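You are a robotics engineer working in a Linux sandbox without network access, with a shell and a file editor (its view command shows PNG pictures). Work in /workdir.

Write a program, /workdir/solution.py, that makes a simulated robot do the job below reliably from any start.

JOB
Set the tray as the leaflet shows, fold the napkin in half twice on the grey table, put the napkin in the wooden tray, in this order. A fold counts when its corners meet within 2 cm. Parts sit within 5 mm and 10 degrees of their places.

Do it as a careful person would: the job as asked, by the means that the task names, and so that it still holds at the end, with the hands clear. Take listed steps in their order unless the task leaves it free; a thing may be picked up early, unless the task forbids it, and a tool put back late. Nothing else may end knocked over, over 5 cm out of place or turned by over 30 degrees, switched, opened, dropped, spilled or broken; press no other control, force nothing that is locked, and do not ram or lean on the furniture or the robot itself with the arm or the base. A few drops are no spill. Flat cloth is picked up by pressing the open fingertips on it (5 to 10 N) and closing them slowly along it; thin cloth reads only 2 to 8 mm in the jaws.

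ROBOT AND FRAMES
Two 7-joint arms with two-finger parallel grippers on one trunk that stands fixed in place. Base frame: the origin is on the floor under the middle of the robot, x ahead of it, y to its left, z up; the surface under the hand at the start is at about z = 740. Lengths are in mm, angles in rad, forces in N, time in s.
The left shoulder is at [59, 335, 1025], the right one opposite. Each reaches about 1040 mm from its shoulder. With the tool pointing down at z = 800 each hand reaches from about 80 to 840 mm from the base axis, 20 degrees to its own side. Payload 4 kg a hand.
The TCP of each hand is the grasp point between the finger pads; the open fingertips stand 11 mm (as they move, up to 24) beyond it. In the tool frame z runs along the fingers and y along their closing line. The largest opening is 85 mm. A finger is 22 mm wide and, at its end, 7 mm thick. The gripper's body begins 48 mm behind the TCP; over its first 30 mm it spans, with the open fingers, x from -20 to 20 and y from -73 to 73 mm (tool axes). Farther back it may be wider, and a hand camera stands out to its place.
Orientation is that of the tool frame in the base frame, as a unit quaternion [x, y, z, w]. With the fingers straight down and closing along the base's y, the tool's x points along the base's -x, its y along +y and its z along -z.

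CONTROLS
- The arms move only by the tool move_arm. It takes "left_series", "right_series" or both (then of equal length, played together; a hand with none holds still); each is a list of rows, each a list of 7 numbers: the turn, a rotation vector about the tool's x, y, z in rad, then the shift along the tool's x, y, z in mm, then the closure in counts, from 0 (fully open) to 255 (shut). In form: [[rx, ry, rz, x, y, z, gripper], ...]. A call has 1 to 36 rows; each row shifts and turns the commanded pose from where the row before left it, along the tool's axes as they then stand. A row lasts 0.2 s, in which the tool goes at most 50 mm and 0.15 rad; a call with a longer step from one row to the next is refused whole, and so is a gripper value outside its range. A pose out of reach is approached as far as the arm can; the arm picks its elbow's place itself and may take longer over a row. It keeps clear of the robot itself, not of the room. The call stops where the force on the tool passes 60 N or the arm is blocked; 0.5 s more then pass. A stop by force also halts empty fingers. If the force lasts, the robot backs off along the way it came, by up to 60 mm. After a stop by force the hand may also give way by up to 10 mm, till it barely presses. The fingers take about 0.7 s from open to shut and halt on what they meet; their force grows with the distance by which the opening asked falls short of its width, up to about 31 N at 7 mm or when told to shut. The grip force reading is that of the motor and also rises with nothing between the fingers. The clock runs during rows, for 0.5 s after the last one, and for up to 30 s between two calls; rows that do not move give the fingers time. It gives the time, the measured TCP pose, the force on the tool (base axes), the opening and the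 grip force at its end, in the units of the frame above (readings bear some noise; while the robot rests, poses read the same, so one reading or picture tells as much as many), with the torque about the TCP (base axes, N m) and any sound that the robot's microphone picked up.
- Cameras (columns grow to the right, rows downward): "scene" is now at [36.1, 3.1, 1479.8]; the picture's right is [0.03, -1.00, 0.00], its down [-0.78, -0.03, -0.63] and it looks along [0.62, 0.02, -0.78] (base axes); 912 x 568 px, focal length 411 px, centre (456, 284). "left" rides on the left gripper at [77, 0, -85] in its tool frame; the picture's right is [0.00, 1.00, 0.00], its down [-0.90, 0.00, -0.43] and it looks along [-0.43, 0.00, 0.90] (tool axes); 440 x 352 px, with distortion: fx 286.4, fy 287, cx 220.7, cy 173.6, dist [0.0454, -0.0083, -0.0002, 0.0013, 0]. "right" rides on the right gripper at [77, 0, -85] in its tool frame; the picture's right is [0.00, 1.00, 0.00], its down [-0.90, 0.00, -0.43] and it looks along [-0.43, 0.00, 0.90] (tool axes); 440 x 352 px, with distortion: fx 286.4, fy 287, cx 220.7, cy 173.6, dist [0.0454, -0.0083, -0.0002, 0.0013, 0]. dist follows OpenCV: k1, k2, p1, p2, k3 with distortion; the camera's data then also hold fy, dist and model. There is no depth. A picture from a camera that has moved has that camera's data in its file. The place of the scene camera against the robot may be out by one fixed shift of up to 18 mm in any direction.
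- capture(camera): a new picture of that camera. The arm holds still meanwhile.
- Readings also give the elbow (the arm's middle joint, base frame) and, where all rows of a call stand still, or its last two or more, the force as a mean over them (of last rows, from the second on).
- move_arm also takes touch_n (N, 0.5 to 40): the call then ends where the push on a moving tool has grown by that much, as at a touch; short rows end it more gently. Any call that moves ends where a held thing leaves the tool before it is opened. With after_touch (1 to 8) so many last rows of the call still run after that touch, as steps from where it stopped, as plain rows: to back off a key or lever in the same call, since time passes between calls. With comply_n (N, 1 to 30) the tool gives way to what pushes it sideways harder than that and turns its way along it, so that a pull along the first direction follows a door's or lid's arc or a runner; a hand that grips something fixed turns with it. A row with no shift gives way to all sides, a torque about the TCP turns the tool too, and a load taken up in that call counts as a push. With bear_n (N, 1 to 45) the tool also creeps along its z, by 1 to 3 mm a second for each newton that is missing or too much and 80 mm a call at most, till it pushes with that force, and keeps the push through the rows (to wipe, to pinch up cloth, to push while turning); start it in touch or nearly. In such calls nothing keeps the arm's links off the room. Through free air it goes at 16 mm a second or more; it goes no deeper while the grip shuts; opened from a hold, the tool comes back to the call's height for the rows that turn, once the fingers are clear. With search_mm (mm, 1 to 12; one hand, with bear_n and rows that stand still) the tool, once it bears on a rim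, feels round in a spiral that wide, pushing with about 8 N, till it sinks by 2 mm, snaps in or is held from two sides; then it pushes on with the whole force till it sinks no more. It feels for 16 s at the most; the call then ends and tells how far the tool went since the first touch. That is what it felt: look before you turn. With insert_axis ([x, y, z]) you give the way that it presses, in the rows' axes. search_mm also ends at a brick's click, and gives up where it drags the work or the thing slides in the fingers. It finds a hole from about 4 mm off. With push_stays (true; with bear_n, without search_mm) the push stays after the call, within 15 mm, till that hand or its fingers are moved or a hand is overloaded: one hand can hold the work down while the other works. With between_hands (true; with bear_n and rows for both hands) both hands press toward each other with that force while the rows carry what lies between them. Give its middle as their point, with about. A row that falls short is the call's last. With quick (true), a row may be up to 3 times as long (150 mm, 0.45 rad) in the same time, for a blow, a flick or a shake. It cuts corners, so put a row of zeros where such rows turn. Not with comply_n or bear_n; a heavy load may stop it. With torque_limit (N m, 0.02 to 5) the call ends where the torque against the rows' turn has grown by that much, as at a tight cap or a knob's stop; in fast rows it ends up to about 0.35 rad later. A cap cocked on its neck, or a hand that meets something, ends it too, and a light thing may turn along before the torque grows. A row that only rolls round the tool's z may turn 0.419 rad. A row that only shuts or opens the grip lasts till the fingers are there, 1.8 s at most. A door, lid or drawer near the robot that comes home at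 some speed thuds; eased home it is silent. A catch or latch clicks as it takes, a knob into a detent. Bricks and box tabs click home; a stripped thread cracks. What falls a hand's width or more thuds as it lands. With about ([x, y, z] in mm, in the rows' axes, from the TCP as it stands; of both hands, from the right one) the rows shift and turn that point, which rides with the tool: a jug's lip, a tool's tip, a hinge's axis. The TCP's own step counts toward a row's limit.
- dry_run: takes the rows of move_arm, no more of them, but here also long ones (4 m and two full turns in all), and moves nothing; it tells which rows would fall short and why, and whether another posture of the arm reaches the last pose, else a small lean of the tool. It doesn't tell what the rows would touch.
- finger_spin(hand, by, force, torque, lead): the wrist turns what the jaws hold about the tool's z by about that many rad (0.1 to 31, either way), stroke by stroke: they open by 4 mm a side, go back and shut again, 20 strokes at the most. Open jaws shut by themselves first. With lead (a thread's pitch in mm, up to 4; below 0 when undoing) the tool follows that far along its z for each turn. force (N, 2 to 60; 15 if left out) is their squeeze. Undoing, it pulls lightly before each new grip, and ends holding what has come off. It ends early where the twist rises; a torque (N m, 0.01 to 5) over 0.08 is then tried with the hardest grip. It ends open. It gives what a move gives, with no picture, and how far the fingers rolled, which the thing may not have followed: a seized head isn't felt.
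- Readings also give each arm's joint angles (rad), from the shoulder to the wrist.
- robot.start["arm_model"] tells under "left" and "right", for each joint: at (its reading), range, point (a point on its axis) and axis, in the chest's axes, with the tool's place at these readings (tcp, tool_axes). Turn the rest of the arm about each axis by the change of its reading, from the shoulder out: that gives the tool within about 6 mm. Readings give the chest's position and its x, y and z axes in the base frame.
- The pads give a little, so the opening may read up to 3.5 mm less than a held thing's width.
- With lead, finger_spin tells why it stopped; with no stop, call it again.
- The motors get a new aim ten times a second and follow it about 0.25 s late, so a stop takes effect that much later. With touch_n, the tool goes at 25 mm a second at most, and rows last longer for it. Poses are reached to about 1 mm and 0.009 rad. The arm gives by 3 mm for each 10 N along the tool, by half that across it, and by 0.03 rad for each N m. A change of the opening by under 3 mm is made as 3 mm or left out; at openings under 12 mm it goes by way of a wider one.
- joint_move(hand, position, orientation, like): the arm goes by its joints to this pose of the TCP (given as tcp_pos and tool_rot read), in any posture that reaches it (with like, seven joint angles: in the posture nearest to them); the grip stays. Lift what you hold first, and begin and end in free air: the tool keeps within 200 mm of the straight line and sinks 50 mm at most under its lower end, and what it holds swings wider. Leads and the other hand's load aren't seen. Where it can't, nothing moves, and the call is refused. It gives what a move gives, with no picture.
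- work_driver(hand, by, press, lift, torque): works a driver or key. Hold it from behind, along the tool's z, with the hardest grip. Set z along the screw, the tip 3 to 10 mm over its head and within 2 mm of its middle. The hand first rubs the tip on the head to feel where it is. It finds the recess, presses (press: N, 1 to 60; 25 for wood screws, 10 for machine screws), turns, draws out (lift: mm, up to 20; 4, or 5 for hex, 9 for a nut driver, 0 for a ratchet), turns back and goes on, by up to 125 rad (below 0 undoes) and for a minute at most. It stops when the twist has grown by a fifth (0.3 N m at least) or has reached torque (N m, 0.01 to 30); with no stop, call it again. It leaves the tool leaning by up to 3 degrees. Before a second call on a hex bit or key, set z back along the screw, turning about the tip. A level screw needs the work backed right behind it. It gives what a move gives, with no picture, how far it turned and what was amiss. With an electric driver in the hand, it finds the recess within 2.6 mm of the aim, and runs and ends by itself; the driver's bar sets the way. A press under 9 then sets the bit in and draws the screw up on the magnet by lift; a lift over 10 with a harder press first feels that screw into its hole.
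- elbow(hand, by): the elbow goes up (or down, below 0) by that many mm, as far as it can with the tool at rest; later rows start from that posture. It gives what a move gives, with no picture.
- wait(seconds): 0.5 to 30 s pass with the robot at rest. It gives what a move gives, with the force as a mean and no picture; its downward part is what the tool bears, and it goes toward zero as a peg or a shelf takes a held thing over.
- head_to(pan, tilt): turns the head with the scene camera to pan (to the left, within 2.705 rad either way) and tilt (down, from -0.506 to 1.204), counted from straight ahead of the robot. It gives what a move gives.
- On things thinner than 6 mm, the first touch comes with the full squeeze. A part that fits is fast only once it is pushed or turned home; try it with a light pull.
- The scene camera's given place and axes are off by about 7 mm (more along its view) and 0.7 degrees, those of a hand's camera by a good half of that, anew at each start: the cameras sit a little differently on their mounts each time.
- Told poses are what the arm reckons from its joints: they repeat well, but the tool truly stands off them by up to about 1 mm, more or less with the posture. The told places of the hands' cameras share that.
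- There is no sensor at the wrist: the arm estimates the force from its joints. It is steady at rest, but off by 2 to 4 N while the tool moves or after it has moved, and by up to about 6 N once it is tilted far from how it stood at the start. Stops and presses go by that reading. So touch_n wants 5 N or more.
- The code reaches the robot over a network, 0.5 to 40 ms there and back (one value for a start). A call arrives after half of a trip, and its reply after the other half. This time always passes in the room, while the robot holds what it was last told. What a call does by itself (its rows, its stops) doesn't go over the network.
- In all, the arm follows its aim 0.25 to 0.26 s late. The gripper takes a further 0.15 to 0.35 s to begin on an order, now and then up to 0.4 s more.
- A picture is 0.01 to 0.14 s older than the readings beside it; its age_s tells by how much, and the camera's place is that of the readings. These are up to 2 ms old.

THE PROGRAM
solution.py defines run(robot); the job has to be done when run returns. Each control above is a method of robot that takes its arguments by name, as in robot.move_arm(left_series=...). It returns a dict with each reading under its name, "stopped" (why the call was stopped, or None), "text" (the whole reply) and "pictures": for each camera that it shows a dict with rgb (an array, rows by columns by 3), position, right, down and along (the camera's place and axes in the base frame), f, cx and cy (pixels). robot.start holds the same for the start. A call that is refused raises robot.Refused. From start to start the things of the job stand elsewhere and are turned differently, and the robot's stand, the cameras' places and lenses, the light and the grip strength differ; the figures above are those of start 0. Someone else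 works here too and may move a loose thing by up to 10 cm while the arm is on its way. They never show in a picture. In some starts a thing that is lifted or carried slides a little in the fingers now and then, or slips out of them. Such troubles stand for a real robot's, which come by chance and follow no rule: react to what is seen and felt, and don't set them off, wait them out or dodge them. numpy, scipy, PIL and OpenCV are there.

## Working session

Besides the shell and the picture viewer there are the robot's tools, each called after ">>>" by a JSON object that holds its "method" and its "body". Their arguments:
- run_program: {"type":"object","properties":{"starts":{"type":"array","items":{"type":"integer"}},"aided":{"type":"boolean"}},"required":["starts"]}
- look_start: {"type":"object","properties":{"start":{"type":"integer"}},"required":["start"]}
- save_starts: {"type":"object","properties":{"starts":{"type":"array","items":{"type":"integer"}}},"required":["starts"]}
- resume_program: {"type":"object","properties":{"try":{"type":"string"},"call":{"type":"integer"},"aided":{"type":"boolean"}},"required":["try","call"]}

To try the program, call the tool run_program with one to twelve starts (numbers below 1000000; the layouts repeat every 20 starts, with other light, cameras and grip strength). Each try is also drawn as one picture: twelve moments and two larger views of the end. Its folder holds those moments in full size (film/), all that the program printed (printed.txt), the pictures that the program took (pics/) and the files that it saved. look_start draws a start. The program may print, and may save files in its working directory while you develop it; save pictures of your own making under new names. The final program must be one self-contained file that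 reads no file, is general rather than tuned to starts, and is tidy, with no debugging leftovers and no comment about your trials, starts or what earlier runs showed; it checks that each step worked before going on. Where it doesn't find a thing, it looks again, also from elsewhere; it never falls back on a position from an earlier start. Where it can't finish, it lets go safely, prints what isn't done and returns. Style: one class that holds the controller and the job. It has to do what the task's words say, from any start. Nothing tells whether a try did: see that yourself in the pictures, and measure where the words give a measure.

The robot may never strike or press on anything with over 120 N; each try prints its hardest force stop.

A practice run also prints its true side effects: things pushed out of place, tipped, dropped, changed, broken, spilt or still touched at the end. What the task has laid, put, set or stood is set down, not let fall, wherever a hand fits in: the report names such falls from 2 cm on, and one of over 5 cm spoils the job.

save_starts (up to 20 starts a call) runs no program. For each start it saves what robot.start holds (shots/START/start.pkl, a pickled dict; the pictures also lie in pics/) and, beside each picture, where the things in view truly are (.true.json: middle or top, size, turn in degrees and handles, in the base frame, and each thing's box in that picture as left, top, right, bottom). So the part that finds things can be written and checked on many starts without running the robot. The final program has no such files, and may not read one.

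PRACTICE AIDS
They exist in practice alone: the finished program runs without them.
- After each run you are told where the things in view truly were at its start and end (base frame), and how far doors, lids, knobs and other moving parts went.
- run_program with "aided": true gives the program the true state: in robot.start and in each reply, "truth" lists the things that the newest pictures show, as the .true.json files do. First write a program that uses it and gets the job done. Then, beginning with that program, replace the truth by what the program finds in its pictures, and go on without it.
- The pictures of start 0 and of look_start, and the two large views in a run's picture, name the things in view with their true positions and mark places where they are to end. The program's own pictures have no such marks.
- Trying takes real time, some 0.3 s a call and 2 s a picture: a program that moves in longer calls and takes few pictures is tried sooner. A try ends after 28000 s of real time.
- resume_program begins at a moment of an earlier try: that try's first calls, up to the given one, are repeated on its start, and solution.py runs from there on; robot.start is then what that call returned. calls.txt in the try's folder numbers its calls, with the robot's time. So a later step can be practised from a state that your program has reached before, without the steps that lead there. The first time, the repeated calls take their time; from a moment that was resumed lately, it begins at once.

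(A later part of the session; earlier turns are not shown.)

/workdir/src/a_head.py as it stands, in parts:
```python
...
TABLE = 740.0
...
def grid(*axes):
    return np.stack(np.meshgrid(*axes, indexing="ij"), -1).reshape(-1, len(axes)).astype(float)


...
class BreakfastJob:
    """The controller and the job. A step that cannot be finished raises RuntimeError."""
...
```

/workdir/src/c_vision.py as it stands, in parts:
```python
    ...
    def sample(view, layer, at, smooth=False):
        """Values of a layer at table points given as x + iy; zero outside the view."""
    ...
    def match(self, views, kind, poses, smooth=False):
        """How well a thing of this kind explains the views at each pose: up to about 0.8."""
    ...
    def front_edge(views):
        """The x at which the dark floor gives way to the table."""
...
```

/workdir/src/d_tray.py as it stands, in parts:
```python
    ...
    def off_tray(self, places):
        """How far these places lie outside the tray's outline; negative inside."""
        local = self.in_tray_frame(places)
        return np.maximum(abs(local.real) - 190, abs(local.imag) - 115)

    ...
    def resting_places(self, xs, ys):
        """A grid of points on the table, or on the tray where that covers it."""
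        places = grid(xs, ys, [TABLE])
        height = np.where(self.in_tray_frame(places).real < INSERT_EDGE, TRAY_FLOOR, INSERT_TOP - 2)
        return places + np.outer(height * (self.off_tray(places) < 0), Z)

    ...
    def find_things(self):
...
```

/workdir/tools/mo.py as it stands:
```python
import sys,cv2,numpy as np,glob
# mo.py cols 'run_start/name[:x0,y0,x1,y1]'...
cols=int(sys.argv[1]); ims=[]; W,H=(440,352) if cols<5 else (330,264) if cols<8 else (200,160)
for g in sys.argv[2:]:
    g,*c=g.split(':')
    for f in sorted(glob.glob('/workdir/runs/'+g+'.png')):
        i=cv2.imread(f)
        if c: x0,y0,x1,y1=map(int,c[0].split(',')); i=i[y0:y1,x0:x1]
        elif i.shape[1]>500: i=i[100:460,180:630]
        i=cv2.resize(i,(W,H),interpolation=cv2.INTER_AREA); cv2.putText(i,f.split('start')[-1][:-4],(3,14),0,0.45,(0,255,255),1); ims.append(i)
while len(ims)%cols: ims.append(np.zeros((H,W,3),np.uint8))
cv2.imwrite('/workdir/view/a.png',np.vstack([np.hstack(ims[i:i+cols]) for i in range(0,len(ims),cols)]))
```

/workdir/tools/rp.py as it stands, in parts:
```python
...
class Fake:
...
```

```bash
cd /workdir && ls runs/077_start503 runs/077_start503/pics; cat src/c_vision.py; sed -n 1,230p src/d_tray.py
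```

```text
runs/077_start503:
calls.txt
film
film.png
pics
printed.txt
solution.py

runs/077_start503/pics:
000_left.json
000_left.png
000_right.json
000_right.png
000_scene.json
000_scene.png
006_scene.json
006_scene.png
009_right.json
009_right.png
011_right.json
011_right.png
015_right.json
015_right.png
020_right.json
020_right.png
025_right.json
025_right.png
030_right.json
030_right.png
035_right.json
035_right.png
038_right.json
038_right.png
041_right.json
041_right.png
043_right.json
043_right.png
045_right.json
045_right.png
048_right.json
048_right.png
050_right.json
050_right.png
052_right.json
052_right.png
055_right.json
055_right.png
058_right.json
058_right.png
060_right.json
060_right.png
062_right.json
062_right.png
065_right.json
065_right.png
067_right.json
067_right.png
069_right.json
069_right.png
071_right.json
071_right.png
074_right.json
074_right.png
    # ------------------------------------------------------------------ seeing

    def picture(self, camera):
        shot = self.robot.capture(camera=camera)["pictures"][camera]
        return Record(camera=camera, rgb=shot["rgb"], position=np.array(shot["position"]),
                      axes=np.array([shot["right"], shot["down"], shot["along"]]).T,
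                      focal=(shot["f"], shot.get("fy", shot["f"])), centre=(shot["cx"] - 0.5, shot["cy"] - 0.5),
                      lens=shot.get("dist", np.zeros(5)), gap=self.asked.get(camera))

    def look(self, hand, target, distance, yaw=0.0, lean=0.3):
        self.travel(hand, *self.viewpoint(hand, target, distance, yaw, lean))
        return self.picture(hand)

    def camera_pose(self, pic):
        mount = self.mount[pic.camera]
        return pic.position + pic.axes @ mount[:3], pic.axes @ Rotation.from_rotvec(mount[3:]).as_matrix()

    def project(self, pic, points):
        """Column and row of the points, and whether they are in view and not behind the fingers."""
        eye, axes = self.camera_pose(pic)
        local = (points - eye) @ axes
        x, y = np.moveaxis(local[..., :2] / np.maximum(local[..., 2:], 1), -1, 0)
        k1, k2, p1, p2, k3 = pic.lens
        r2 = np.minimum(x * x + y * y, 2)
        radial = 1 + r2 * (k1 + r2 * (k2 + r2 * k3))
        col = pic.focal[0] * (x * radial + 2 * p1 * x * y + p2 * (r2 + 2 * x * x)) + pic.centre[0]
        row = pic.focal[1] * (y * radial + 2 * p2 * x * y + p1 * (r2 + 2 * y * y)) + pic.centre[1]
        rows, cols = pic.rgb.shape[:2]
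        seen = (col > 2) & (col < cols - 3) & (row > 2) & (row < rows - 3)
        if pic.gap == OPEN:
            seen &= (row < pic.centre[1] + 35) | (abs(col - pic.centre[0]) < 86)
        elif pic.gap is not None:
            seen &= row < pic.centre[1] + 12
        return col, row, seen

    def overhead(self, pic, low, high):
        """The picture as seen from above between two corners on the table, with edges and hues.

        An edge is a complex number with twice the gradient's angle, and a size of about 1
        wherever the picture has a clear line, be it bright or in shadow.
        """
        eye, axes = self.camera_pose(pic)
        scale = max(pic.focal[0] * axes[2, 2] / (TABLE + 20 - eye[2]), 0.6)
        x, y = np.meshgrid(*[np.arange(low[i], high[i], 1 / scale) for i in (0, 1)], indexing="ij")
        col, row, seen = self.project(pic, np.stack([x, y, np.full_like(x, TABLE)], -1))
        rgb = cv2.remap(pic.rgb, col.astype(np.float32), row.astype(np.float32), cv2.INTER_LINEAR)
        logs = np.log(cv2.GaussianBlur(rgb / np.float32(self.grey.get(pic.camera, 1)), (0, 0), 0.8) + 12)
        slope = np.gradient(logs, axis=0) + 1j * np.gradient(logs, axis=1)
        power = (abs(slope) ** 2).sum(2) + 1e-9
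        usual = cv2.GaussianBlur(power, (0, 0), 3) + power / 2 + 0.03 ** 2
        warm, yellow = logs[..., 0] - logs[..., 1], logs[..., 1] - logs[..., 2]
        hues = {"blue": warm + yellow < -0.35,
                "red": (warm > 0.4) & (yellow < 0.75 * warm),
                "cloth": (warm > 0.35) & (yellow < 0.4 * warm),
                "yellow": (yellow > 0.45) & (warm < 0.4),
                "wood": (warm > 0.15) & (warm < 0.6) & (yellow > 0.2),
                "grey": (abs(warm) < 0.25) & (abs(yellow) < 0.4)}
        return Record(rgb=rgb, seen=seen, light=logs.mean(2), warm=warm, yellow=yellow, hues=hues,
                      edge=seen * (slope ** 2).sum(2) / np.sqrt(power * usual),
                      low=np.array(low[:2]), scale=scale, foot=complex(*eye[:2]), height=eye[2] - TABLE)

    def learn_grey(self, pics, low, high):
        """Takes the colour that prevails on this part of the table as the camera's grey."""
        views = [self.overhead(pic, low, high) for pic in pics]
        pixels = np.vstack([view.rgb[view.seen] for view in views]) + 1.0
        self.grey[pics[0].camera] = np.median(pixels / pixels.mean(1, keepdims=True), axis=0)

    @staticmethod
    def sample(view, layer, at, smooth=False):
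        """Values of a layer at table points given as x + iy; zero outside the view."""
        i, j = (at.real - view.low[0]) * view.scale, (at.imag - view.low[1]) * view.scale
        if smooth:
            return map_coordinates(layer, [i, j], order=1)
        i, j = np.rint(i).astype(int), np.rint(j).astype(int)
        rows, cols = layer.shape
        return layer[i.clip(0, rows - 1), j.clip(0, cols - 1)] * ((i >= 0) & (i < rows) & (j >= 0) & (j < cols))

    @staticmethod
    def on_table(view, level, z):
        """Where points at x + iy and height z appear in the view."""
        return view.foot + (level - view.foot) * view.height / (view.height + TABLE - z)

    def cast(self, view, points, poses):
        """Where the points of an upright thing at these poses appear in the view, and their normals."""
        x, y, z, yaw, _ = poses.T[..., None]
        turn = np.exp(1j * yaw)
        return (self.on_table(view, x + 1j * y + turn * (points[:, 0] + 1j * points[:, 1]), z + points[:, 2]),
                turn * np.exp(1j * points[:, 3]))

    def silhouette(self, view, shape, poses, seam=False):
        """Points round the outline of a round body in the view, or along the near side of its seam.

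        Each is the body's farthest point in a direction given as level part and rise.
        """
        x, y, z, yaw, tilt = poses.T[..., None]
        radius, height = np.transpose(shape.seam if seam else shape.body) - [[0], [shape.pivot]]
        middle, z, lean = x + 1j * y, z + shape.pivot, np.sin(tilt) * np.exp(1j * yaw)
        eye_level, eye_rise = view.foot - middle, view.height + TABLE - z
        level = np.exp(1j * np.arange(20) * np.pi / 10)
        rise = -(eye_level / level).real / eye_rise
        if seam:
            share = np.hypot(1, rise) / np.hypot(abs(eye_level), eye_rise)
            level, rise = level + share * eye_level, rise + share * eye_rise
        along = (lean * level.conj()).real + rise * np.cos(tilt)
        across = np.sqrt(abs(level) ** 2 + rise ** 2 - along ** 2 + 1e-9)
        outer = ((along / across)[..., None] * height + radius).argmax(2)
        out = radius[outer] / across
        up = height[outer] - out * along
        return self.on_table(view, middle + up * lean + out * level, z + up * np.cos(tilt) + out * rise)

    @staticmethod
    def probes(corners, weight):
        """Points on the sides of polygons, and the factors that make an edge along them count positive."""
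        sides = np.roll(corners, -1, 1) - corners + 1e-6
        factors = -sides.conj() / sides * abs(sides) / abs(sides).sum(1, keepdims=True) * weight / 2
        return [(corners + share * sides, factors) for share in (0.25, 0.75)]

    def match(self, views, kind, poses, smooth=False):
        """How well a thing of this kind explains the views at each pose: up to about 0.8."""
        shape = SHAPES[kind]
        edges, hue, weight = np.zeros((3, len(poses)))
        for view in views:
            some = self.sample(view, view.seen, self.cast(view, circles((0, shape.pivot))[:1], poses)[0][:, 0])
            at, normal = self.cast(view, shape.rims, poses[some])
            upright = poses[some, 4:] == 0
            probes = [(at, upright / normal ** 2)]
            if shape.body:
                corners = self.silhouette(view, shape, poses[some])
                probes += self.probes(corners, 20)
                spots = (corners + corners.mean(1, keepdims=True)) / 2
            else:
                spots = self.cast(view, shape.spots, poses[some])[0]
            if shape.seam and not upright.all():
                probes += self.probes(self.silhouette(view, shape, poses[some], seam=True), 5)
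            at, factors = map(np.hstack, zip(*probes))
            factors /= abs(factors).sum(1, keepdims=True)
            share = (self.sample(view, view.seen, at) * abs(factors)).sum(1)
            edges[some] += (self.sample(view, view.edge, at, smooth) * factors).real.sum(1)
            hue[some] += share * self.sample(view, view.hues[shape.hue], spots).mean(1)
            weight[some] += share
        return edges / (weight + 0.2) * np.minimum(2 * hue / (weight + 1e-6), 1)

    def best_match(self, views, kind, poses, steps):
        """The thing at the best of these poses (x, y, z, yaw, tilt), refined from such steps down."""
        if not len(poses):
            return Record(kind=kind, score=0.0)
        scores = [self.match(views, kind, poses[i:i + 20000]) for i in range(0, len(poses), 20000)]
        pose = poses[np.concatenate(scores).argmax()]
        near = grid(*[np.arange(-2, 3) * step if step else [0] for step in steps])
        for fine in (1.5, 0.75, 0.3, 0.12):
            scores = self.match(views, kind, pose + fine * near, smooth=True)
            pose = pose + fine * near[scores.argmax()]
        return Record(kind=kind, at=pose[:3], yaw=pose[3], tilt=pose[4], score=scores.max())

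    def search(self, views, kind, places, stances=None):
        """The best match for a part among these places, upright or else in these stances (yaw, tilt)."""
        shape = SHAPES[kind]
        if shape.hue != "grey":
            spread = np.ones((3, 3) if kind == "spoon" else (25, 25))
            level, z = places[:, :2] @ [1, 1j], places[:, 2] + shape.pivot
            places = places[sum(self.sample(view, cv2.dilate(np.uint8(view.hues[shape.hue] & view.seen), spread),
                                            self.on_table(view, level, z)) for view in views) > 0]
        if stances is None:
            stances = grid(np.arange(0, 2 * np.pi, 0.07) if kind == "spoon" else [0], [0])
        poses = np.c_[np.repeat(places, len(stances), 0), np.tile(stances, (len(places), 1))]
        found = self.best_match(views, kind, poses, (1, 1, 0, 0.02 * (len(stances) > 1), 0))
        return self.right_way_round(views, found) if kind == "spoon" and found.score else found

    def right_way_round(self, views, spoon):
        """The spoon, or its reverse on the same handle if the views show the bowl at the other end."""
        pose = [*spoon.at + 2 * HANDLE * toward(spoon.yaw), spoon.yaw + np.pi, 0]
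        reverse = self.best_match(views, "spoon", np.array([pose]), (1, 1, 0, 0.02, 0))
        here, there = (self.best_match(views, "bowl", np.array([[*each.at, each.yaw, 0]]), (0.7, 0.7, 0, 0, 0)).score
                       for each in (spoon, reverse))
        return reverse if there > max(here + 0.1, GOOD_MATCH["bowl"]) else spoon

    @staticmethod
    def front_edge(views):
        """The x at which the dark floor gives way to the table."""
        xs = np.arange(150, 520, 0.5)
        rises = []
        for view in views:
            at = xs[:, None] + 1j * np.arange(-350, 350, 10)
            rise = np.gradient(BreakfastJob.sample(view, view.light, at, smooth=True), axis=0)
            whole = cv2.erode(np.uint8(view.seen), np.ones((7, 7)), borderValue=0)
            rises.append(rise * BreakfastJob.sample(view, whole, at))
        return xs[np.hstack(rises).sum(1).argmax()]

    # ------------------------------------------------------------------ finding the tray

    def on_tray(self, x, y, height=RECESS_FLOOR):
        along = toward(self.tray.yaw)
        return self.tray.at + np.multiply.outer(x, along) + np.multiply.outer(y, left_of(along)) \
            + np.multiply.outer(height, Z)

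    def in_tray_frame(self, places):
        return (places[..., :2] - self.tray.at[:2]) @ [1, 1j] * np.exp(-1j * self.tray.yaw)

    def off_tray(self, places):
        """How far these places lie outside the tray's outline; negative inside."""
        local = self.in_tray_frame(places)
        return np.maximum(abs(local.real) - 190, abs(local.imag) - 115)

    def recess_edges(self, pic, reach):
        """For each recess point that shows: the nearest rim in the picture, its normal and a weight."""
        x, y, height, normal = RECESSES.T[..., None]
        steps = np.arange(-reach, reach + 0.1, 0.25)
        col, row, seen = self.project(pic, self.on_tray(x + steps * np.cos(normal), y + steps * np.sin(normal), height))
        logs = cv2.GaussianBlur(np.log(pic.rgb / np.float32(self.grey[pic.camera]) + 7), (0, 0), 0.7)
        red, green, blue = (map_coordinates(logs[..., i], [row, col], order=1) for i in range(3))
        rise = 4 * np.gradient(red + green, axis=1) / 2
        index, each = rise.argmax(1), np.arange(len(rise))
        wood = ((red - green > 0.12) & (red - green < 0.75) & (green - blue > 0.1)).all(1)
        good = seen.all(1) & wood & (index > 0) & (index < len(steps) - 1) & (rise[each, index] > 0.04)
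        ends = [np.hstack(self.project(pic, self.on_tray(x - s * np.sin(normal), y + s * np.cos(normal), height))[:2])
                for s in (-1, 1)]
        across = (ends[1] - ends[0]) @ [[0, 1], [-1, 0]]
        across *= (np.minimum(rise[each, index] / 0.12, 1) / np.linalg.norm(across, axis=1))[:, None]
        return good, np.c_[col[each, index], row[each, index]][good], across[good]

    def fit_tray(self, pics, calibrate=False):
        """Fits the tray's pose, and on demand the camera's mount, to the rims of the recesses."""
        camera = pics[0].camera
        first = np.r_[self.tray.at[:2], self.tray.yaw]
        leeway = np.array([10, 10, 0.03, 4, 4, 4, 0.005, 0.005, 0.005])

        def misfit(values, edges):
            self.tray.at, self.tray.yaw = np.r_[values[:2], TABLE], values[2]
            if calibrate:
                self.mount[camera] = values[3:].copy()
            points = self.on_tray(*RECESSES.T[:3])
            gaps = [((np.transpose(self.project(pic, points[good])[:2]) - pixels) * across).sum(1)
                    for pic, (good, pixels, across) in zip(pics, edges)]
            drift = np.r_[values[:3] - first, values[3:]] / leeway[:len(values)]
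            return np.concatenate(gaps + [np.repeat(drift / 2, 12 if calibrate else 1)])

        values = np.r_[first, self.mount[camera]] if calibrate else first
        for reach in (8, 6, 4, 3, 2) if calibrate else (4, 3, 2):
            edges = [self.recess_edges(pic, reach) for pic in pics]
            values = least_squares(misfit, values, args=(edges,), loss="soft_l1", f_scale=0.5,
                                   x_scale=leeway[:len(values)]).x
            gaps = misfit(values, edges)
        return (abs(gaps) < 1).sum()

    def spot_tray(self):
        """Finds the table's edge and the tray roughly with the head's camera."""
        for pan in (0.0, -0.3, 0.3):
            self.now = self.robot.head_to(pan=pan, tilt=0.95)
            pic = self.picture("scene")
            self.front = self.front_edge([self.overhead(pic, (140, -400), (540, 400))])
            self.learn_grey([pic], (self.front + 20, -350), (self.front + 130, 400))
            view = self.overhead(pic, (self.front, -650), (self.front + 650, 450))
            poses = grid(self.front + np.arange(130, 480, 6), np.arange(-400, 200, 6), [TABLE],
                         np.arange(0, 2 * np.pi, 0.05), [0])
            wood = cv2.blur(np.float32(view.hues["wood"]), (100, 100))
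            poses = poses[self.sample(view, wood, poses[:, :2] @ [1, 1j]) > 0.7]
            self.tray = self.best_match([view], "tray", poses, (2, 2, 0, 0.01, 0))
            if self.tray.score > 0.15:
                return
        raise RuntimeError("the tray was not found")

    def close_in_on_tray(self, spread):
        """Finds the tray, and which way round it lies, in the right hand's picture of all of it."""
        pic = self.look("right", self.tray.at, 400, lean=0.44)
        view = self.overhead(pic, self.tray.at - 250 - spread, self.tray.at + 250 + spread)
        shifts, turns = np.arange(-spread, spread, 3), np.arange(-spread, spread, 6) / 400
        poses = np.r_[self.tray.at, self.tray.yaw, 0] + grid(shifts, shifts, [0], np.r_[turns, turns + np.pi], [0])
        tray = self.best_match([view], "tray", poses, (1, 1, 0, 0.005, 0))
        if tray.score < 0.15:
            raise RuntimeError("the tray was not found from close by")
        self.tray = tray

    def calibrate_on_tray(self):
        """Measures the tray, and how the right camera sits on its hand, from several sides."""
        self.close_in_on_tray(45)
        pics = [self.look("right", self.on_tray(x, y, INSERT_TOP), distance, yaw, lean)
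                for x, y, distance, yaw, lean in ((100, -50, 210, 0, 0.2), (150, 0, 230, 1.4, 0.2),
                                                  (100, 0, 230, 2.8, 0), (50, 0, 230, -1.4, 0.2),
                                                  (100, 50, 210, 0, 0.2))]
        if self.fit_tray(pics, calibrate=True) < 200:
            raise RuntimeError("the tray's recesses could not be measured")

    # ------------------------------------------------------------------ finding the parts

    def survey(self):
        """Views of the table's front part, each place from more than one side."""
        stations = ((250, -380), (80, -380), (80, -230), (80, -80), (80, 70), (80, 220), (250, 130), (250, -20))
        pics = [self.look("right", np.array([self.front + x, y, TABLE]), 330) for x, y in stations]
        self.learn_grey(pics, (self.front + 30, -350), (self.front + 150, 200))
        return [self.overhead(pic, (self.front - 70, -560), (self.front + 480, 450)) for pic in pics]

    @staticmethod
    def discs(things):
        """Rows of x, y, radius and top for these things as obstacles."""
        return np.array([[*(thing.at + x * toward(thing.yaw))[:2], radius, thing.at[2] + SHAPES[thing.kind].height]
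                         for thing in things for x, radius in SHAPES[thing.kind].discs]).reshape(-1, 4)

    def vacant(self, places, others):
        """Those of the places that none of the other things stands on."""
        discs = self.discs(others)
        return places[(apart(places[:, None], discs) > discs[:, 2] + 5).all(1)]

    def resting_places(self, xs, ys):
        """A grid of points on the table, or on the tray where that covers it."""
        places = grid(xs, ys, [TABLE])
        height = np.where(self.in_tray_frame(places).real < INSERT_EDGE, TRAY_FLOOR, INSERT_TOP - 2)
        return places + np.outer(height * (self.off_tray(places) < 0), Z)

    def find_parts(self):
        """Finds every loose part and the egg holder; tells salt from pepper by the lighter body."""
        views = []
        places = self.resting_places(self.front + np.arange(-4, 400, 2), np.arange(-480, 380, 2))
        places = places[self.off_tray(places) > 5]
        turns = np.arange(0, 2 * np.pi, 0.04)
        beside = np.c_[37 * np.cos(turns), 37 * np.sin(turns), 0 * turns, turns, 0 * turns]
        for _ in range(2):
            views += self.survey()
            self.parts = []
            for kind, count in PART_COUNTS.items():
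                for _ in range(count):
                    part = self.search(views, kind, self.vacant(places, self.parts))
                    if part.score > GOOD_MATCH[kind]:
                        self.parts.append(part)
            if len(self.parts) == sum(PART_COUNTS.values()):
                poses = np.vstack([np.r_[egg.at, 0, 0] + beside for egg in self.of_kind("egg")])
                self.holder = self.best_match(views, "holder", poses, (1, 1, 0, 0.015, 0))
                if self.holder.score > 0.2:
                    break
        else:
            raise RuntimeError("not all parts of the tray were found")
        self.front = self.front_edge(views) + 3
        for egg in self.of_kind("egg"):
            egg.at[2] += HOLDER_SEAT * (apart(egg.at, self.holder.at) < 45)
        for shaker in self.of_kind("shaker"):
            pic = self.look("right", shaker.at + 25 * Z, 250, lean=-0.2)
            views.append(self.overhead(pic, shaker.at - 90, shaker.at + 90))
        self.parts.sort(key=lambda part: self.body_light(views, part) if part.kind == "shaker" else 0)

    def of_kind(self, kind):
        return [part for part in self.parts if part.kind == kind]

    def besides(self, part):
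        return [other for other in self.parts if other is not part]

    def body_light(self, views, shaker):
        """Brightness of a shaker's body against the table round it, in the views from the side."""
        lights, weights = [], []
        for view in views:
            pose = np.array([[*shaker.at, np.angle(view.foot - complex(*shaker.at[:2])), 0]])
            body = self.cast(view, grid([14], [-4, 0, 4], [20, 26, 32], [0]), pose)[0]
            table = self.cast(view, circles((34, 0)), pose)[0]
            table = table[self.sample(view, view.seen, table)]
            if self.sample(view, view.seen, body).all():
                lights.append(np.median(self.sample(view, view.light, body))
                              - np.percentile(self.sample(view, view.light, table), 60))
                weights.append((abs(view.foot - complex(*shaker.at[:2])) / view.height) ** 3)
        return np.average(lights, weights=weights)

    def sight(self, part, radius):
        """Looks for the part in the right camera's picture within radius of its place."""
        view = self.overhead(self.picture("right"), part.at - radius - 90, part.at + radius + 90)
        shifts = np.arange(-radius, radius + 1, 1.5)
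        others = [other for other in self.parts if apart(other.at, part.at) > 15]
        places = self.vacant(part.at + grid(shifts, shifts, [0]), others)
        return self.search([view], part.kind, places, np.array([[part.yaw, part.tilt]]) if part.tilt else None)

    def search_fallen(self, views, kind, places):
        """The best match for a part that may stand on one of these places or lie on its side there."""
        shape, standing = SHAPES[kind], self.search(views, kind, places)
        if not shape.body:
            return standing
        stances = grid(np.arange(0, 2 * np.pi, np.pi / (12 if len(places) > 1000 else 30)), [np.pi / 2])
        lying = self.search(views, kind, places - shape.sinking * Z, stances)
        return lying if lying.score > max(standing.score, GOOD_LYING_MATCH) else standing

    def examine(self, part):
        """Measures the place and tilt of a round part from three sides. Tells whether it was seen."""
        pivot = self.pivot(part)
        views = [self.overhead(self.look("right", pivot, 230, yaw, -0.4), pivot - 150, pivot + 150)
                 for yaw in (-2.1, 0, 2.1)]
        if part.kind == "egg":
            shifts = np.arange(-9, 10, 3)
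            poses = grid(shifts, shifts, shifts, np.arange(0, 2 * np.pi, np.pi / 8), np.arange(0.05, 1.8, 0.2))
            found = self.best_match(views, "egg", np.r_[part.at, 0, 0] + poses, (1, 1, 1, 0.15, 0.04))
            found.yaw += np.pi * (found.tilt < 0)
            found.tilt = abs(found.tilt) * (abs(found.tilt) > LEAST_TILT)
        else:
            shifts = np.arange(-24, 25, 2)
            places = self.vacant(self.resting_places(pivot[0] + shifts, pivot[1] + shifts), self.besides(part))
            found = self.search_fallen(views, part.kind, places)
        return self.adopt(part, found)

    @staticmethod
    def adopt(part, found):
        """Takes the found pose for the part's if the match is good, and tells whether it is."""
        good = found.score > GOOD_MATCH[part.kind]
        if good:
            part.at, part.yaw, part.tilt = found.at, found.yaw, found.tilt
        return good

    def seek(self, part, goal):
        """Looks again for a part that is not where it was: first round there, then everywhere."""
        places = self.resting_places(self.front + np.arange(-4, 500, 3), np.arange(-600, 400, 3))
        places = np.vstack([self.vacant(places, self.besides(part)), goal])
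        for everywhere in (False, True):
            if everywhere:
                views, middle = self.survey(), self.tray.at
                views.append(self.overhead(self.look("right", middle, 400), middle - 250, middle + 250))
            else:
                views = [self.overhead(self.look("right", part.at, 330, yaw, lean), part.at - 230, part.at + 230)
                         for yaw, lean in ((-0.7, 0.44), (0.7, 0.1), (2.2, 0.1))]
            found = self.search_fallen(views, part.kind, places[everywhere | (apart(places, part.at) < 150)])
            if self.adopt(part, found) and (not SHAPES[part.kind].body or self.examine(part)):
                return
        raise RuntimeError(f"the {part.kind} is lost")

    # ------------------------------------------------------------------ setting the tray
```

View /workdir/runs/077_start503/film.png

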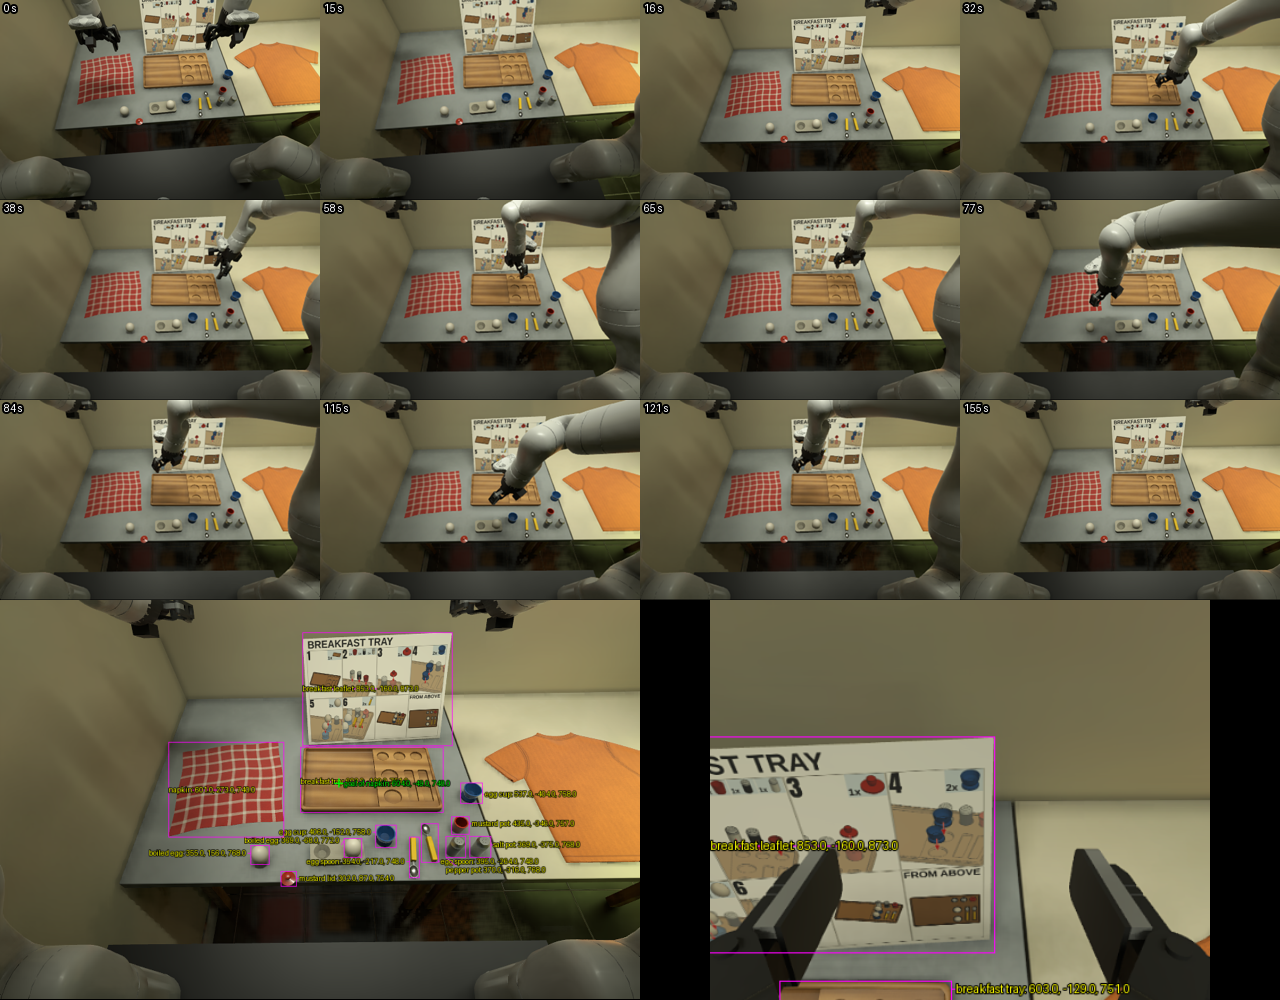

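```bash
cd /workdir && cat tools/rp.py | head -60; cat runs/077_start503/pics/038_right.json; head -30 runs/077_start503/calls.txt | cut -c1-150; sed -n 230,456p src/d_tray.py
```

```text
import glob,json,sys,numpy as np
exec(open('/workdir/src/final.txt').read())
class Fake:
    def __init__(s,d):
        s.fs=[f for f in sorted(glob.glob(d+'/pics/*.png')) if not f.split('/')[-1].startswith('000')]; s.i=0; s.start={}; s.d=d
    def shot(s,f):
        p=json.load(open(f[:-3]+'json')); p['rgb']=cv2.imread(f)[:,:,::-1].copy(); return p
    def capture(s,camera):
        f=s.fs[s.i]; s.i+=1; assert camera in f,(f,camera); return {'pictures':{camera:s.shot(f)}}
    def head_to(s,**k): return {}
    def goto(s,n): s.i=[i for i,f in enumerate(s.fs) if '/%03d_'%n in f][0]
def replay(d):
    j=BreakfastJob(Fake('/workdir/runs/'+d)); j.travel=lambda *a,**k:None; j.views=[]; sv=j.survey
    def survey():
        v=sv(); j.views+=v; j.front0=j.front; return v
    j.survey=survey; j.find_things(); return j
{"position": [612.4, -384.3, 1065.8], "right": [-0.0871, -0.9962, -0.0031], "down": [-0.9854, 0.0857, 0.1473], "along": [-0.1465, 0.0158, -0.9891], "f": 286.4, "cx": 220.7, "cy": 173.6, "fy": 287.0, "dist": [0.0454, -0.0083, -0.0002, 0.0013, 0], "model": "radial", "age_s": 0.029}1 7.9 s joint_move
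2 15.2 s joint_move
3 16.3 s head_to
4 16.3 s capture
5 26.7 s joint_move
6 26.7 s capture
7 28.6 s joint_move
8 28.6 s capture
9 31.1 s joint_move
10 31.8 s move_arm
11 31.8 s capture
12 32.5 s move_arm
13 37.9 s joint_move
14 38.6 s move_arm
15 38.6 s capture
16 39.4 s move_arm
17 43.3 s joint_move
18 44.0 s move_arm
19 44.0 s capture
20 44.7 s move_arm
21 58.0 s joint_move
22 58.7 s move_arm
23 58.7 s capture
24 59.4 s move_arm
25 64.8 s joint_move
26 65.6 s move_arm
27 65.6 s capture
28 66.6 s move_arm
29 68.8 s joint_move
30 68.8 s capture

    @staticmethod
    def clearance(position, axes, opening, discs):
        """Room between the hand at this pose and the obstacles."""
        tip, gap = fingertip(opening), opening / 2
        half = np.vstack([grid([-11, 0, 11], [gap, gap + 7], [tip]),
                          grid([-11, 0, 11], [gap, gap + 12], [tip - 12, tip - 25, tip - 38]),
                          grid([-16, 0, 16], [gap + 15, gap + 30], [tip - 46]),
                          grid([-20, 20], [0, 25, 50, 70], [-48]),
                          grid([-55, 67, 100], [0, 18], [-78]),
                          grid([-45, 45], [0, 30], [-105, -135])])
        points = position + np.vstack([half, half * [1, -1, 1]]) @ axes.T
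        room = np.maximum(apart(points[:, None], discs) - discs[:, 2], points[:, 2:] - discs[:, 3])
        return room.min(initial=50)

    @staticmethod
    def pivot(part):
        return part.at + SHAPES[part.kind].pivot * Z

    def grasp_pose(self, part, axes):
        """The TCP's place for holding the part, with the fingertips 8 mm below its pivot."""
        shape = SHAPES[part.kind]
        point = self.pivot(part) + shape.offset * toward(part.yaw) + 7 * abs(axes[2, 0]) * Z
        return point - (fingertip(shape.width) - 8) * axes[:, 2]

    def plan_grasp(self, part, goal):
        """Tool axes for taking the part and for setting it down as the goal, with room round the fingers.

        Their leans about the closing line differ by the tilt that the part is to lose.
        """
        around = self.discs(self.besides(part) + [self.holder] * (part.kind != "egg"))
        rim = self.on_tray(*box(0, 0, 364, 214, TRAY_RIM, 14, 0).T[:3])
        around = np.vstack([around, np.c_[rim[:, :2], np.full(len(rim), 9), rim[:, 2]]])
        width, righting = SHAPES[part.kind].width, part.tilt - goal.tilt

        def cost(at, axes, position, opening):
            twist = abs(wrap(tool_angles(axes)[0] - heading(at - SHOULDER["right"])))
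            if twist > 2.85 or not all(NEAREST < self.stretch("right", position + rise * Z, axes) < FARTHEST
                                       for rise in (0, 110)):
                return np.inf
            room = self.clearance(position, axes, opening, around[apart(around, at) > 12])
            if righting > 0.6 and (room < 2 or abs(self.posture("right", position, axes)[5]) > 1.9):
                return np.inf
            return twist + 0.5 * max(0, 10 - room) + 3 * max(0, 3 - room)

        any_yaw, plans = np.arange(0, 2 * np.pi, 0.15), []
        choices = [(any_yaw, any_yaw, 0)]
        if part.kind == "spoon" or part.tilt:
            choices = [([part.yaw + turn], any_yaw if righting else [goal.yaw + turn], righting * np.cos(turn))
                       for turn in (0, np.pi)]
        least, most = -0.31 - righting / 4, 0.51 + righting / 3
        for takes, sets, change in choices:
            for lean in np.arange(max(least, least - change) + 0.01, min(most, most - change), 0.05):
                taking, take = min(((cost(part.at, axes, self.grasp_pose(part, axes), width + 18), axes)
                                    for axes in (tool(yaw, lean) for yaw in takes)), key=itemgetter(0))
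                hold = (self.grasp_pose(part, take) - self.pivot(part)) @ take
                putting, put = min(((cost(goal.at, axes, self.pivot(goal) + axes @ hold, width + 8), axes)
                                    for axes in (tool(yaw, lean + change) for yaw in sets)), key=itemgetter(0))
                plans.append((taking + putting + 4 * abs(lean) + 6 * abs(lean + change), take, put))
        total, take, put = min(plans, key=itemgetter(0), default=(np.inf, None, None))
        return (take, put) if total < np.inf else None

    def holds(self, part):
        return abs(self.opening("right") - SHAPES[part.kind].width + 1.5) < 5

    def aim_at(self, part, place):
        """Brings the open hand over the part and makes sure of its pose. Gives the grasp's plan."""
        for _ in range(5):
            plan = self.plan_grasp(part, place())
            if plan is None:
                return None
            self.travel("right", self.grasp_pose(part, plan[0]) + 105 * Z, plan[0])
            at, yaw = part.at, part.yaw
            if not self.adopt(part, self.sight(part, 20)):
                self.seek(part, place().at)
                continue
            turned = wrap(part.yaw - yaw) * (part.kind == "spoon")
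            if apart(part.at, at) < 8 and abs(turned) < 0.15:
                return Rotation.from_rotvec(turned * Z).as_matrix() @ plan[0], plan[1]
        raise RuntimeError(f"the {part.kind} could not be seen clearly")

    def take(self, part, axes):
        """Takes the part up. Gives the TCP's place from its pivot in tool axes, or None after a miss."""
        width = SHAPES[part.kind].width
        position = self.grasp_pose(part, axes)
        self.go("right", (position + 45 * Z, axes, width + 18), (None, None, None, 2))
        if not self.go("right", (position, axes), step=5, touch_n=8):
            self.go("right", (None, None, width + 4), (None, None, 0))
            if self.holds(part):
                hold = (self.pose("right")[0] - self.pivot(part)) @ axes * [1, 0, 1]
                self.go("right", (position + 15 * Z,), (position + 95 * Z,), step=15)
                return hold
        self.release(width + 18)
        return None

    def put(self, part, place, axes, hold):
        """Carries the held part to the pose that place() gives and sets it down. Tells whether it got there.

        Where the part comes to bear too high, it may be on a rim: the hand then feels for the
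        recess a little to each side.
        """
        def seat():
            turned = Rotation.from_rotvec((place().yaw - planned.yaw) * Z).as_matrix() @ axes
            return self.pivot(place()) + turned @ hold, turned

        planned = place()
        if self.holds(part) and part.tilt - planned.tilt > 0.6:
            self.go("right", (self.pose("right")[0] + 80 * Z,))
            self.travel("right", seat()[0] + 150 * Z, axes)
        elif self.holds(part) and not self.go("right", (seat()[0] + 95 * Z, axes), step=35):
            self.fit_tray([self.picture("right")])
        if self.holds(part):
            position, axes_there = seat()
            self.go("right", (position + 95 * Z, axes_there), (position + 25 * Z,), (None, None, None, 2))
            ahead = unit(flat(axes_there[:, 0]))
            for shift in (0 * ahead, -ahead, ahead, left_of(ahead), -left_of(ahead), 0 * ahead):
                if not self.holds(part):
                    break
                aim = position + 2.5 * shift
                self.go("right", (aim + 12 * Z, axes_there), (None, None, None, 2))
                self.go("right", (aim - 0.5 * Z, axes_there, None, 7), touch_n=6)
                if self.pose("right")[0][2] < position[2] + 2.5:
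                    break
        arrived, goal = self.holds(part), place()
        part.at = goal.at if arrived else flat(self.pose("right")[0]) + TABLE * Z
        part.yaw, part.tilt = goal.yaw, goal.tilt
        self.release(SHAPES[part.kind].width + 8)
        return arrived

    def release(self, opening):
        """Opens the right hand that far and draws it straight up."""
        position = self.pose("right")[0]
        self.go("right", (None, None, opening), (None, None, None, 2))
        self.go("right", (position + 20 * Z, None, None, 3), (position + 105 * Z,), (None, None, OPEN))

    def sits(self, part, goal):
        """Whether the pictures show the part upright at the goal."""
        if part.kind == "egg":
            return self.examine(part) and apart(part.at, goal.at) < 6 and not part.tilt
        return (self.adopt(part, self.sight(part, 12)) and apart(part.at, goal.at) < 4
                and (part.kind != "spoon" or abs(wrap(part.yaw - goal.yaw)) < 0.12))

    def make_room(self, part):
        """Moves what stands on the table too close to a fallen part into the compartment."""
        axes = tool(part.yaw)
        hand = self.grasp_pose(part, axes), axes, SHAPES[part.kind].width + 18
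        for other in self.besides(part):
            movable = other.kind != "egg" and not other.tilt and self.off_tray(other.at) > 0
            if movable and self.clearance(*hand, self.discs([other])) < 2:
                sidings = self.on_tray(*SIDINGS.T, TRAY_FLOOR)
                siding = max(sidings, key=lambda at: apart(self.discs(self.parts), at).min())
                self.set_part(other, other.kind, lambda: (siding, self.tray.yaw + np.pi / 2))

    def set_part(self, part, name, spot):
        """Brings the part to the point and yaw that spot() gives, and checks that it sits there.

        What one grasp cannot bring there is first laid in the compartment and turned: a spoon
        toward its place, a fallen part with its top toward the robot.
        """
        def place():
            at, yaw = spot()
            return Record(kind=part.kind, at=at, yaw=yaw, tilt=0.0)

        def stopover():
            at = self.on_tray(*COMPARTMENT, TRAY_FLOOR - SHAPES[part.kind].sinking * np.sin(part.tilt) ** 2)
            yaw = heading(SHOULDER["right"] - at) if part.tilt else spot()[1]
            goal = Record(kind=part.kind, at=at, yaw=part.yaw + np.clip(wrap(yaw - part.yaw), -2, 2), tilt=part.tilt)
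            return lambda: goal

        for _ in range(8):
            if part.tilt:
                self.make_room(part)
            goal, plan = place, self.aim_at(part, place)
            if plan is None:
                goal = stopover()
                plan = self.aim_at(part, goal)
            if plan is None:
                raise RuntimeError(f"the {name} is out of reach")
            hold = self.take(part, plan[0])
            if hold is None:
                continue
            if not self.put(part, goal, plan[1], hold) or part.tilt:
                self.seek(part, place().at)
            elif goal is place and self.sits(part, place()):
                return
        raise RuntimeError(f"the {name} could not be set in its place")

    def missing(self, steps):
        """Those of the steps whose part is meant to be on top but does not show there."""
        def shows(kind, at):
            found = self.search(views, kind, at + grid(shifts, shifts, [0]))
            return found.score > STILL_THERE and apart(found.at, at) < 15

        middle, shifts = self.on_tray(105, 0, INSERT_TOP), np.arange(-6, 7, 1.5)
        views = [self.overhead(self.look("right", middle, 290, yaw, 0.3), middle - 200, middle + 200)
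                 for yaw in (-0.8, 0.8)]
        return [(part, name, spot) for part, name, spot in steps
                if part.kind not in ("mustard", "cup") and not shows(part.kind, spot()[0])]

    def set_tray(self):
        """The leaflet's steps: pots, lid, cups, eggs, spoons. What goes astray meanwhile is set again."""
        def recess(xy):
            return lambda: (self.on_tray(*xy), self.tray.yaw + np.pi / 2)

        def atop(bearer, height):
            return lambda: (bearer.at + height * Z, 0.0)

        pots, cups = self.of_kind("mustard") + self.of_kind("shaker"), self.of_kind("cup")
        steps = ([(pot, name, recess(xy)) for pot, (name, xy) in zip(pots, POT_PLACES.items())]
                 + [(lid, "mustard lid", atop(pots[0], LID_SEAT)) for lid in self.of_kind("lid")]
                 + [(cup, "egg cup", recess(xy)) for cup, xy in zip(cups, CUP_PLACES)]
                 + [(egg, "egg", atop(cup, EGG_SEAT)) for egg, cup in zip(self.of_kind("egg"), cups)]
                 + [(spoon, "spoon", recess(xy)) for spoon, xy in zip(self.of_kind("spoon"), SPOON_PLACES)])
        for step in steps:
            self.set_part(*step)
        for step in self.missing(steps):
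            self.set_part(*step)

    def find_things(self):
        for hand in HANDS:
            self.park(hand)
        self.spot_tray()
        self.learn_grey([self.look("right", np.array([self.front + 100, -80, TABLE]), 330)],
                        (self.front + 20, -350), (self.front + 150, 200))
        self.calibrate_on_tray()
        self.find_parts()
```

```bash
cd /workdir && cat > tools/r503.py <<'E'
exec(open('/workdir/tools/rp.py').read())
j=BreakfastJob(Fake('/workdir/runs/077_start503')); j.travel=lambda *a,**k:None; j.park=lambda *a:None
o=j.search
def se(*a):
    f=o(*a); print(a[1],round(f.score,2),getattr(f,'at',np.zeros(3)).round(1),'front',j.front); return f
j.search=se
sv=j.survey; V=[]
def survey():
    v=sv(); V.extend(v); print('front by hand',j.front_edge(v)); return v
j.survey=survey
try: j.find_things()
except Exception as e: print(e)
print(o(V[:8],'lid',grid(np.arange(280,330,2),np.arange(60,110,2),[TABLE])))
for v in V[:8]: print(j.match([v],'lid',np.array([[302,87,740,0,0.]]),True), j.sample(v,v.seen,np.array([302+87j])))
E
python3 tools/r503.py; python3 tools/mo.py 4 '077_start503/pics/045_right' '077_start503/pics/048_right' '077_start503/pics/050_right' '077_start503/pics/052_right'
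```

```text
front by hand 298.0
cup 0.76 [ 536.4 -404.8  740. ] front 314.5
cup 0.75 [ 406.1 -153.4  740. ] front 314.5
mustard 0.64 [ 435.  -347.2  740. ] front 314.5
lid 0.36 [626.5 283.2 740. ] front 314.5
spoon 0.71 [ 394.5 -264.8  740. ] front 314.5
spoon 0.67 [ 353.1 -217.8  740. ] front 314.5
egg 0.67 [356.  154.8 740. ] front 314.5
egg 0.6 [368.6 -69.4 740. ] front 314.5
shaker 0.61 [ 369.6 -316.8  740. ] front 314.5
shaker 0.53 [ 368.3 -375.   740. ] front 314.5
front by hand 297.0
cup 0.79 [ 536.4 -404.8  740. ] front 314.5
cup 0.76 [ 405.8 -153.1  740. ] front 314.5
mustard 0.66 [ 435.  -347.2  740. ] front 314.5
lid 0.39 [710.6 222.3 740. ] front 314.5
spoon 0.74 [ 394.6 -264.8  740. ] front 314.5
spoon 0.71 [ 353.1 -217.8  740. ] front 314.5
egg 0.69 [355.9 154.8 740. ] front 314.5
egg 0.62 [368.6 -69.4 740. ] front 314.5
shaker 0.64 [ 369.3 -316.8  740. ] front 314.5
shaker 0.56 [ 368.3 -375.   740. ] front 314.5
not all parts of the tray were found
namespace(kind='lid', at=array([302.18,  85.05, 740.  ]), yaw=np.float64(0.0), tilt=np.float64(0.0), score=np.float64(0.5950400674142904))
[0.] [False]
[0.] [False]
[0.] [False]
[0.41999925] [ True]
[0.32355292] [ True]
[0.41817832] [ True]
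[0.] [False]
[0.] [False]
```

View /workdir/view/a.png

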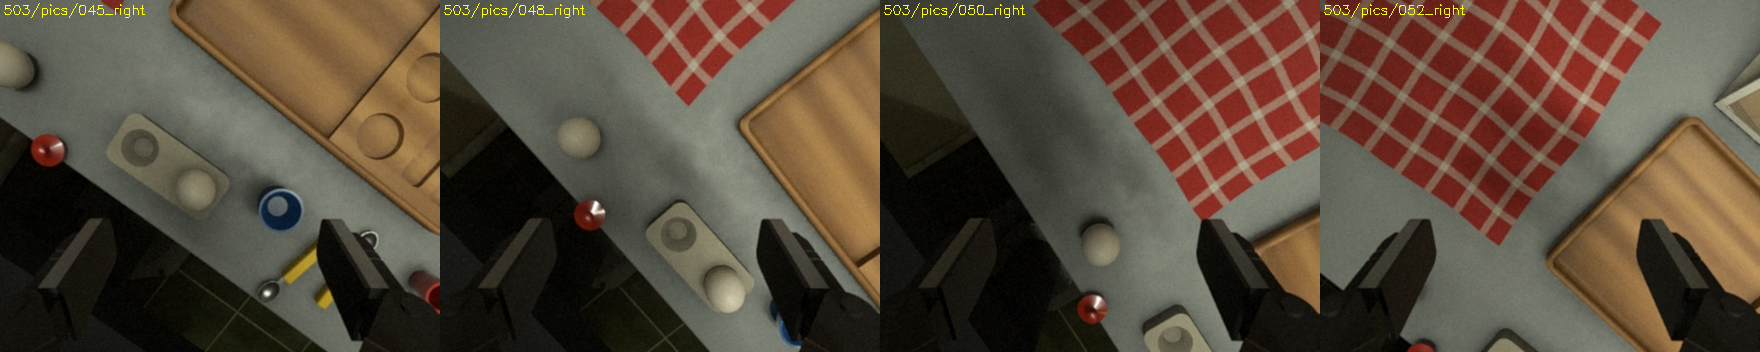

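```bash
cd /workdir && python3 - <<'E'
import re
p='src/d_tray.py'; s=open(p).read()
s=s.replace('''    def survey(self):
        """Views of the table's front part, each place from more than one side."""''','''    def survey(self, yaw=0.0):
        """Views of the table's front part, each place from more than one side."""''')
s=s.replace('''np.array([self.front + x, y, TABLE]), 330) for x, y in stations]''','''np.array([self.front + x, y, TABLE]), 330, yaw) for x, y in stations]''')
s=s.replace('''        views = []
        places = self.resting_places(self.front + np.arange(-4, 400, 2), np.arange(-480, 380, 2))
        places = places[self.off_tray(places) > 5]
        turns =''','''        views, turns =''')
s=s.replace('''views, turns = np.arange(0, 2 * np.pi, 0.04)''','''views, turns = [], np.arange(0, 2 * np.pi, 0.04)''')
s=s.replace('''        for _ in range(2):
            views += self.survey()
            self.parts = []
''','''        for yaw in (0.0, 0.7):
            views += self.survey(yaw)
            self.front = self.front_edge(views) + 3
            places = self.resting_places(self.front + np.arange(-10, 400, 2), np.arange(-480, 380, 2))
            places = places[self.off_tray(places) > 5]
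            self.parts = []
''')
s=s.replace('''        self.front = self.front_edge(views) + 3
        for egg in''','''        for egg in''')
s=s.replace("self.front + np.arange(-4, 500, 3)","self.front + np.arange(-10, 500, 3)")
open(p,'w').write(s)
E
diff bak/src_077/d_tray.py src/d_tray.py; ls runs/077_start506/pics/*.png | tail -22 | xargs -n1 basename | tr '\n' ' '; tail -110 runs/077_start506/calls.txt | awk '{printf "%s:%s:%s ",$1,$2,$4}'
```

```text
97c97
<     def survey(self):
---
>     def survey(self, yaw=0.0):
100c100
<         pics = [self.look("right", np.array([self.front + x, y, TABLE]), 330) for x, y in stations]
---
>         pics = [self.look("right", np.array([self.front + x, y, TABLE]), 330, yaw) for x, y in stations]
123,126c123
<         views = []
<         places = self.resting_places(self.front + np.arange(-4, 400, 2), np.arange(-480, 380, 2))
<         places = places[self.off_tray(places) > 5]
<         turns = np.arange(0, 2 * np.pi, 0.04)
---
>         views, turns = [], np.arange(0, 2 * np.pi, 0.04)
128,129c125,129
<         for _ in range(2):
<             views += self.survey()
---
>         for yaw in (0.0, 0.7):
>             views += self.survey(yaw)
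>             self.front = self.front_edge(views) + 3
>             places = self.resting_places(self.front + np.arange(-10, 400, 2), np.arange(-480, 380, 2))
>             places = places[self.off_tray(places) > 5]
143d142
<         self.front = self.front_edge(views) + 3
215c214
<         places = self.resting_places(self.front + np.arange(-4, 500, 3), np.arange(-600, 400, 3))
---
>         places = self.resting_places(self.front + np.arange(-10, 500, 3), np.arange(-600, 400, 3))
226_right.png 228_right.png 232_right.png 238_right.png 245_right.png 249_right.png 255_right.png 262_right.png 265_right.png 267_right.png 270_scene.png 272_right.png 285_right.png 288_right.png 311_right.png 319_right.png 322_right.png 339_right.png 354_right.png 366_right.png 378_right.png 400_right.png 250:480.2:joint_move 251:487.1:joint_move 252:487.1:capture 253:489.8:move_arm 254:490.9:move_arm 255:492.4:move_arm 256:501.0:move_arm 257:502.4:move_arm 258:504.9:move_arm 259:508.5:move_arm 260:509.6:move_arm 261:511.1:move_arm 262:513.3:move_arm 263:514.2:move_arm 264:515.1:move_arm 265:516.5:move_arm 266:517.6:move_arm 267:518.8:move_arm 268:520.5:move_arm 269:522.0:move_arm 270:523.0:move_arm 271:525.9:joint_move 272:534.3:joint_move 273:534.3:capture 274:541.0:joint_move 275:543.1:move_arm 276:544.2:move_arm 277:545.8:move_arm 278:554.5:move_arm 279:555.2:move_arm 280:556.1:joint_move 281:556.2:capture 282:558.2:move_arm 283:559.1:joint_move 284:559.1:capture 285:563.4:joint_move 286:565.6:move_arm 287:567.7:move_arm 288:570.0:move_arm 289:571.1:move_arm 290:572.0:elbow 291:573.7:move_arm 292:574.5:elbow 293:576.2:move_arm 294:577.1:elbow 295:578.8:move_arm 296:579.6:elbow 297:581.3:move_arm 298:582.1:elbow 299:583.7:move_arm 300:583.8:capture 301:584.6:elbow 302:585.8:move_arm 303:587.8:move_arm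 304:589.1:move_arm 305:593.4:move_arm 306:594.8:move_arm 307:597.9:move_arm 308:599.4:move_arm 309:602.4:move_arm 310:603.1:move_arm 311:608.8:joint_move 312:609.7:move_arm 313:614.7:joint_move 314:614.7:capture 315:620.0:joint_move 316:623.4:joint_move 317:626.3:move_arm 318:627.4:move_arm 319:629.5:move_arm 320:636.0:move_arm 321:636.9:move_arm 322:638.1:move_arm 323:641.4:joint_move 324:646.8:joint_move 325:646.8:capture 326:652.5:joint_move 327:655.1:joint_move 328:657.2:move_arm 329:658.4:move_arm 330:660.4:move_arm 331:661.9:move_arm 332:662.8:move_arm 333:663.9:move_arm 334:666.4:joint_move 335:671.7:joint_move 336:671.8:capture 337:677.0:joint_move 338:679.2:move_arm 339:681.1:move_arm 340:683.6:move_arm 341:684.6:move_arm 342:686.5:move_arm 343:688.8:move_arm 344:694.9:joint_move 345:701.4:move_arm 346:702.9:move_arm 347:703.9:move_arm 348:705.5:move_arm 349:708.8:move_arm 350:710.1:move_arm 351:711.5:move_arm 352:713.6:move_arm 353:717.1:move_arm 354:718.8:move_arm 355:719.5:move_arm 356:725.8:joint_move 357:725.8:capture 358:733.0:joint_move 359:733.8:joint_move 
```

```bash
cd /workdir && python3 tools/mo.py 4 $(for n in 272 285 288 311 319 322 339 354 366 378 400; do echo 077_start506/pics/${n}_right; done)
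```

```text
(no output)
```

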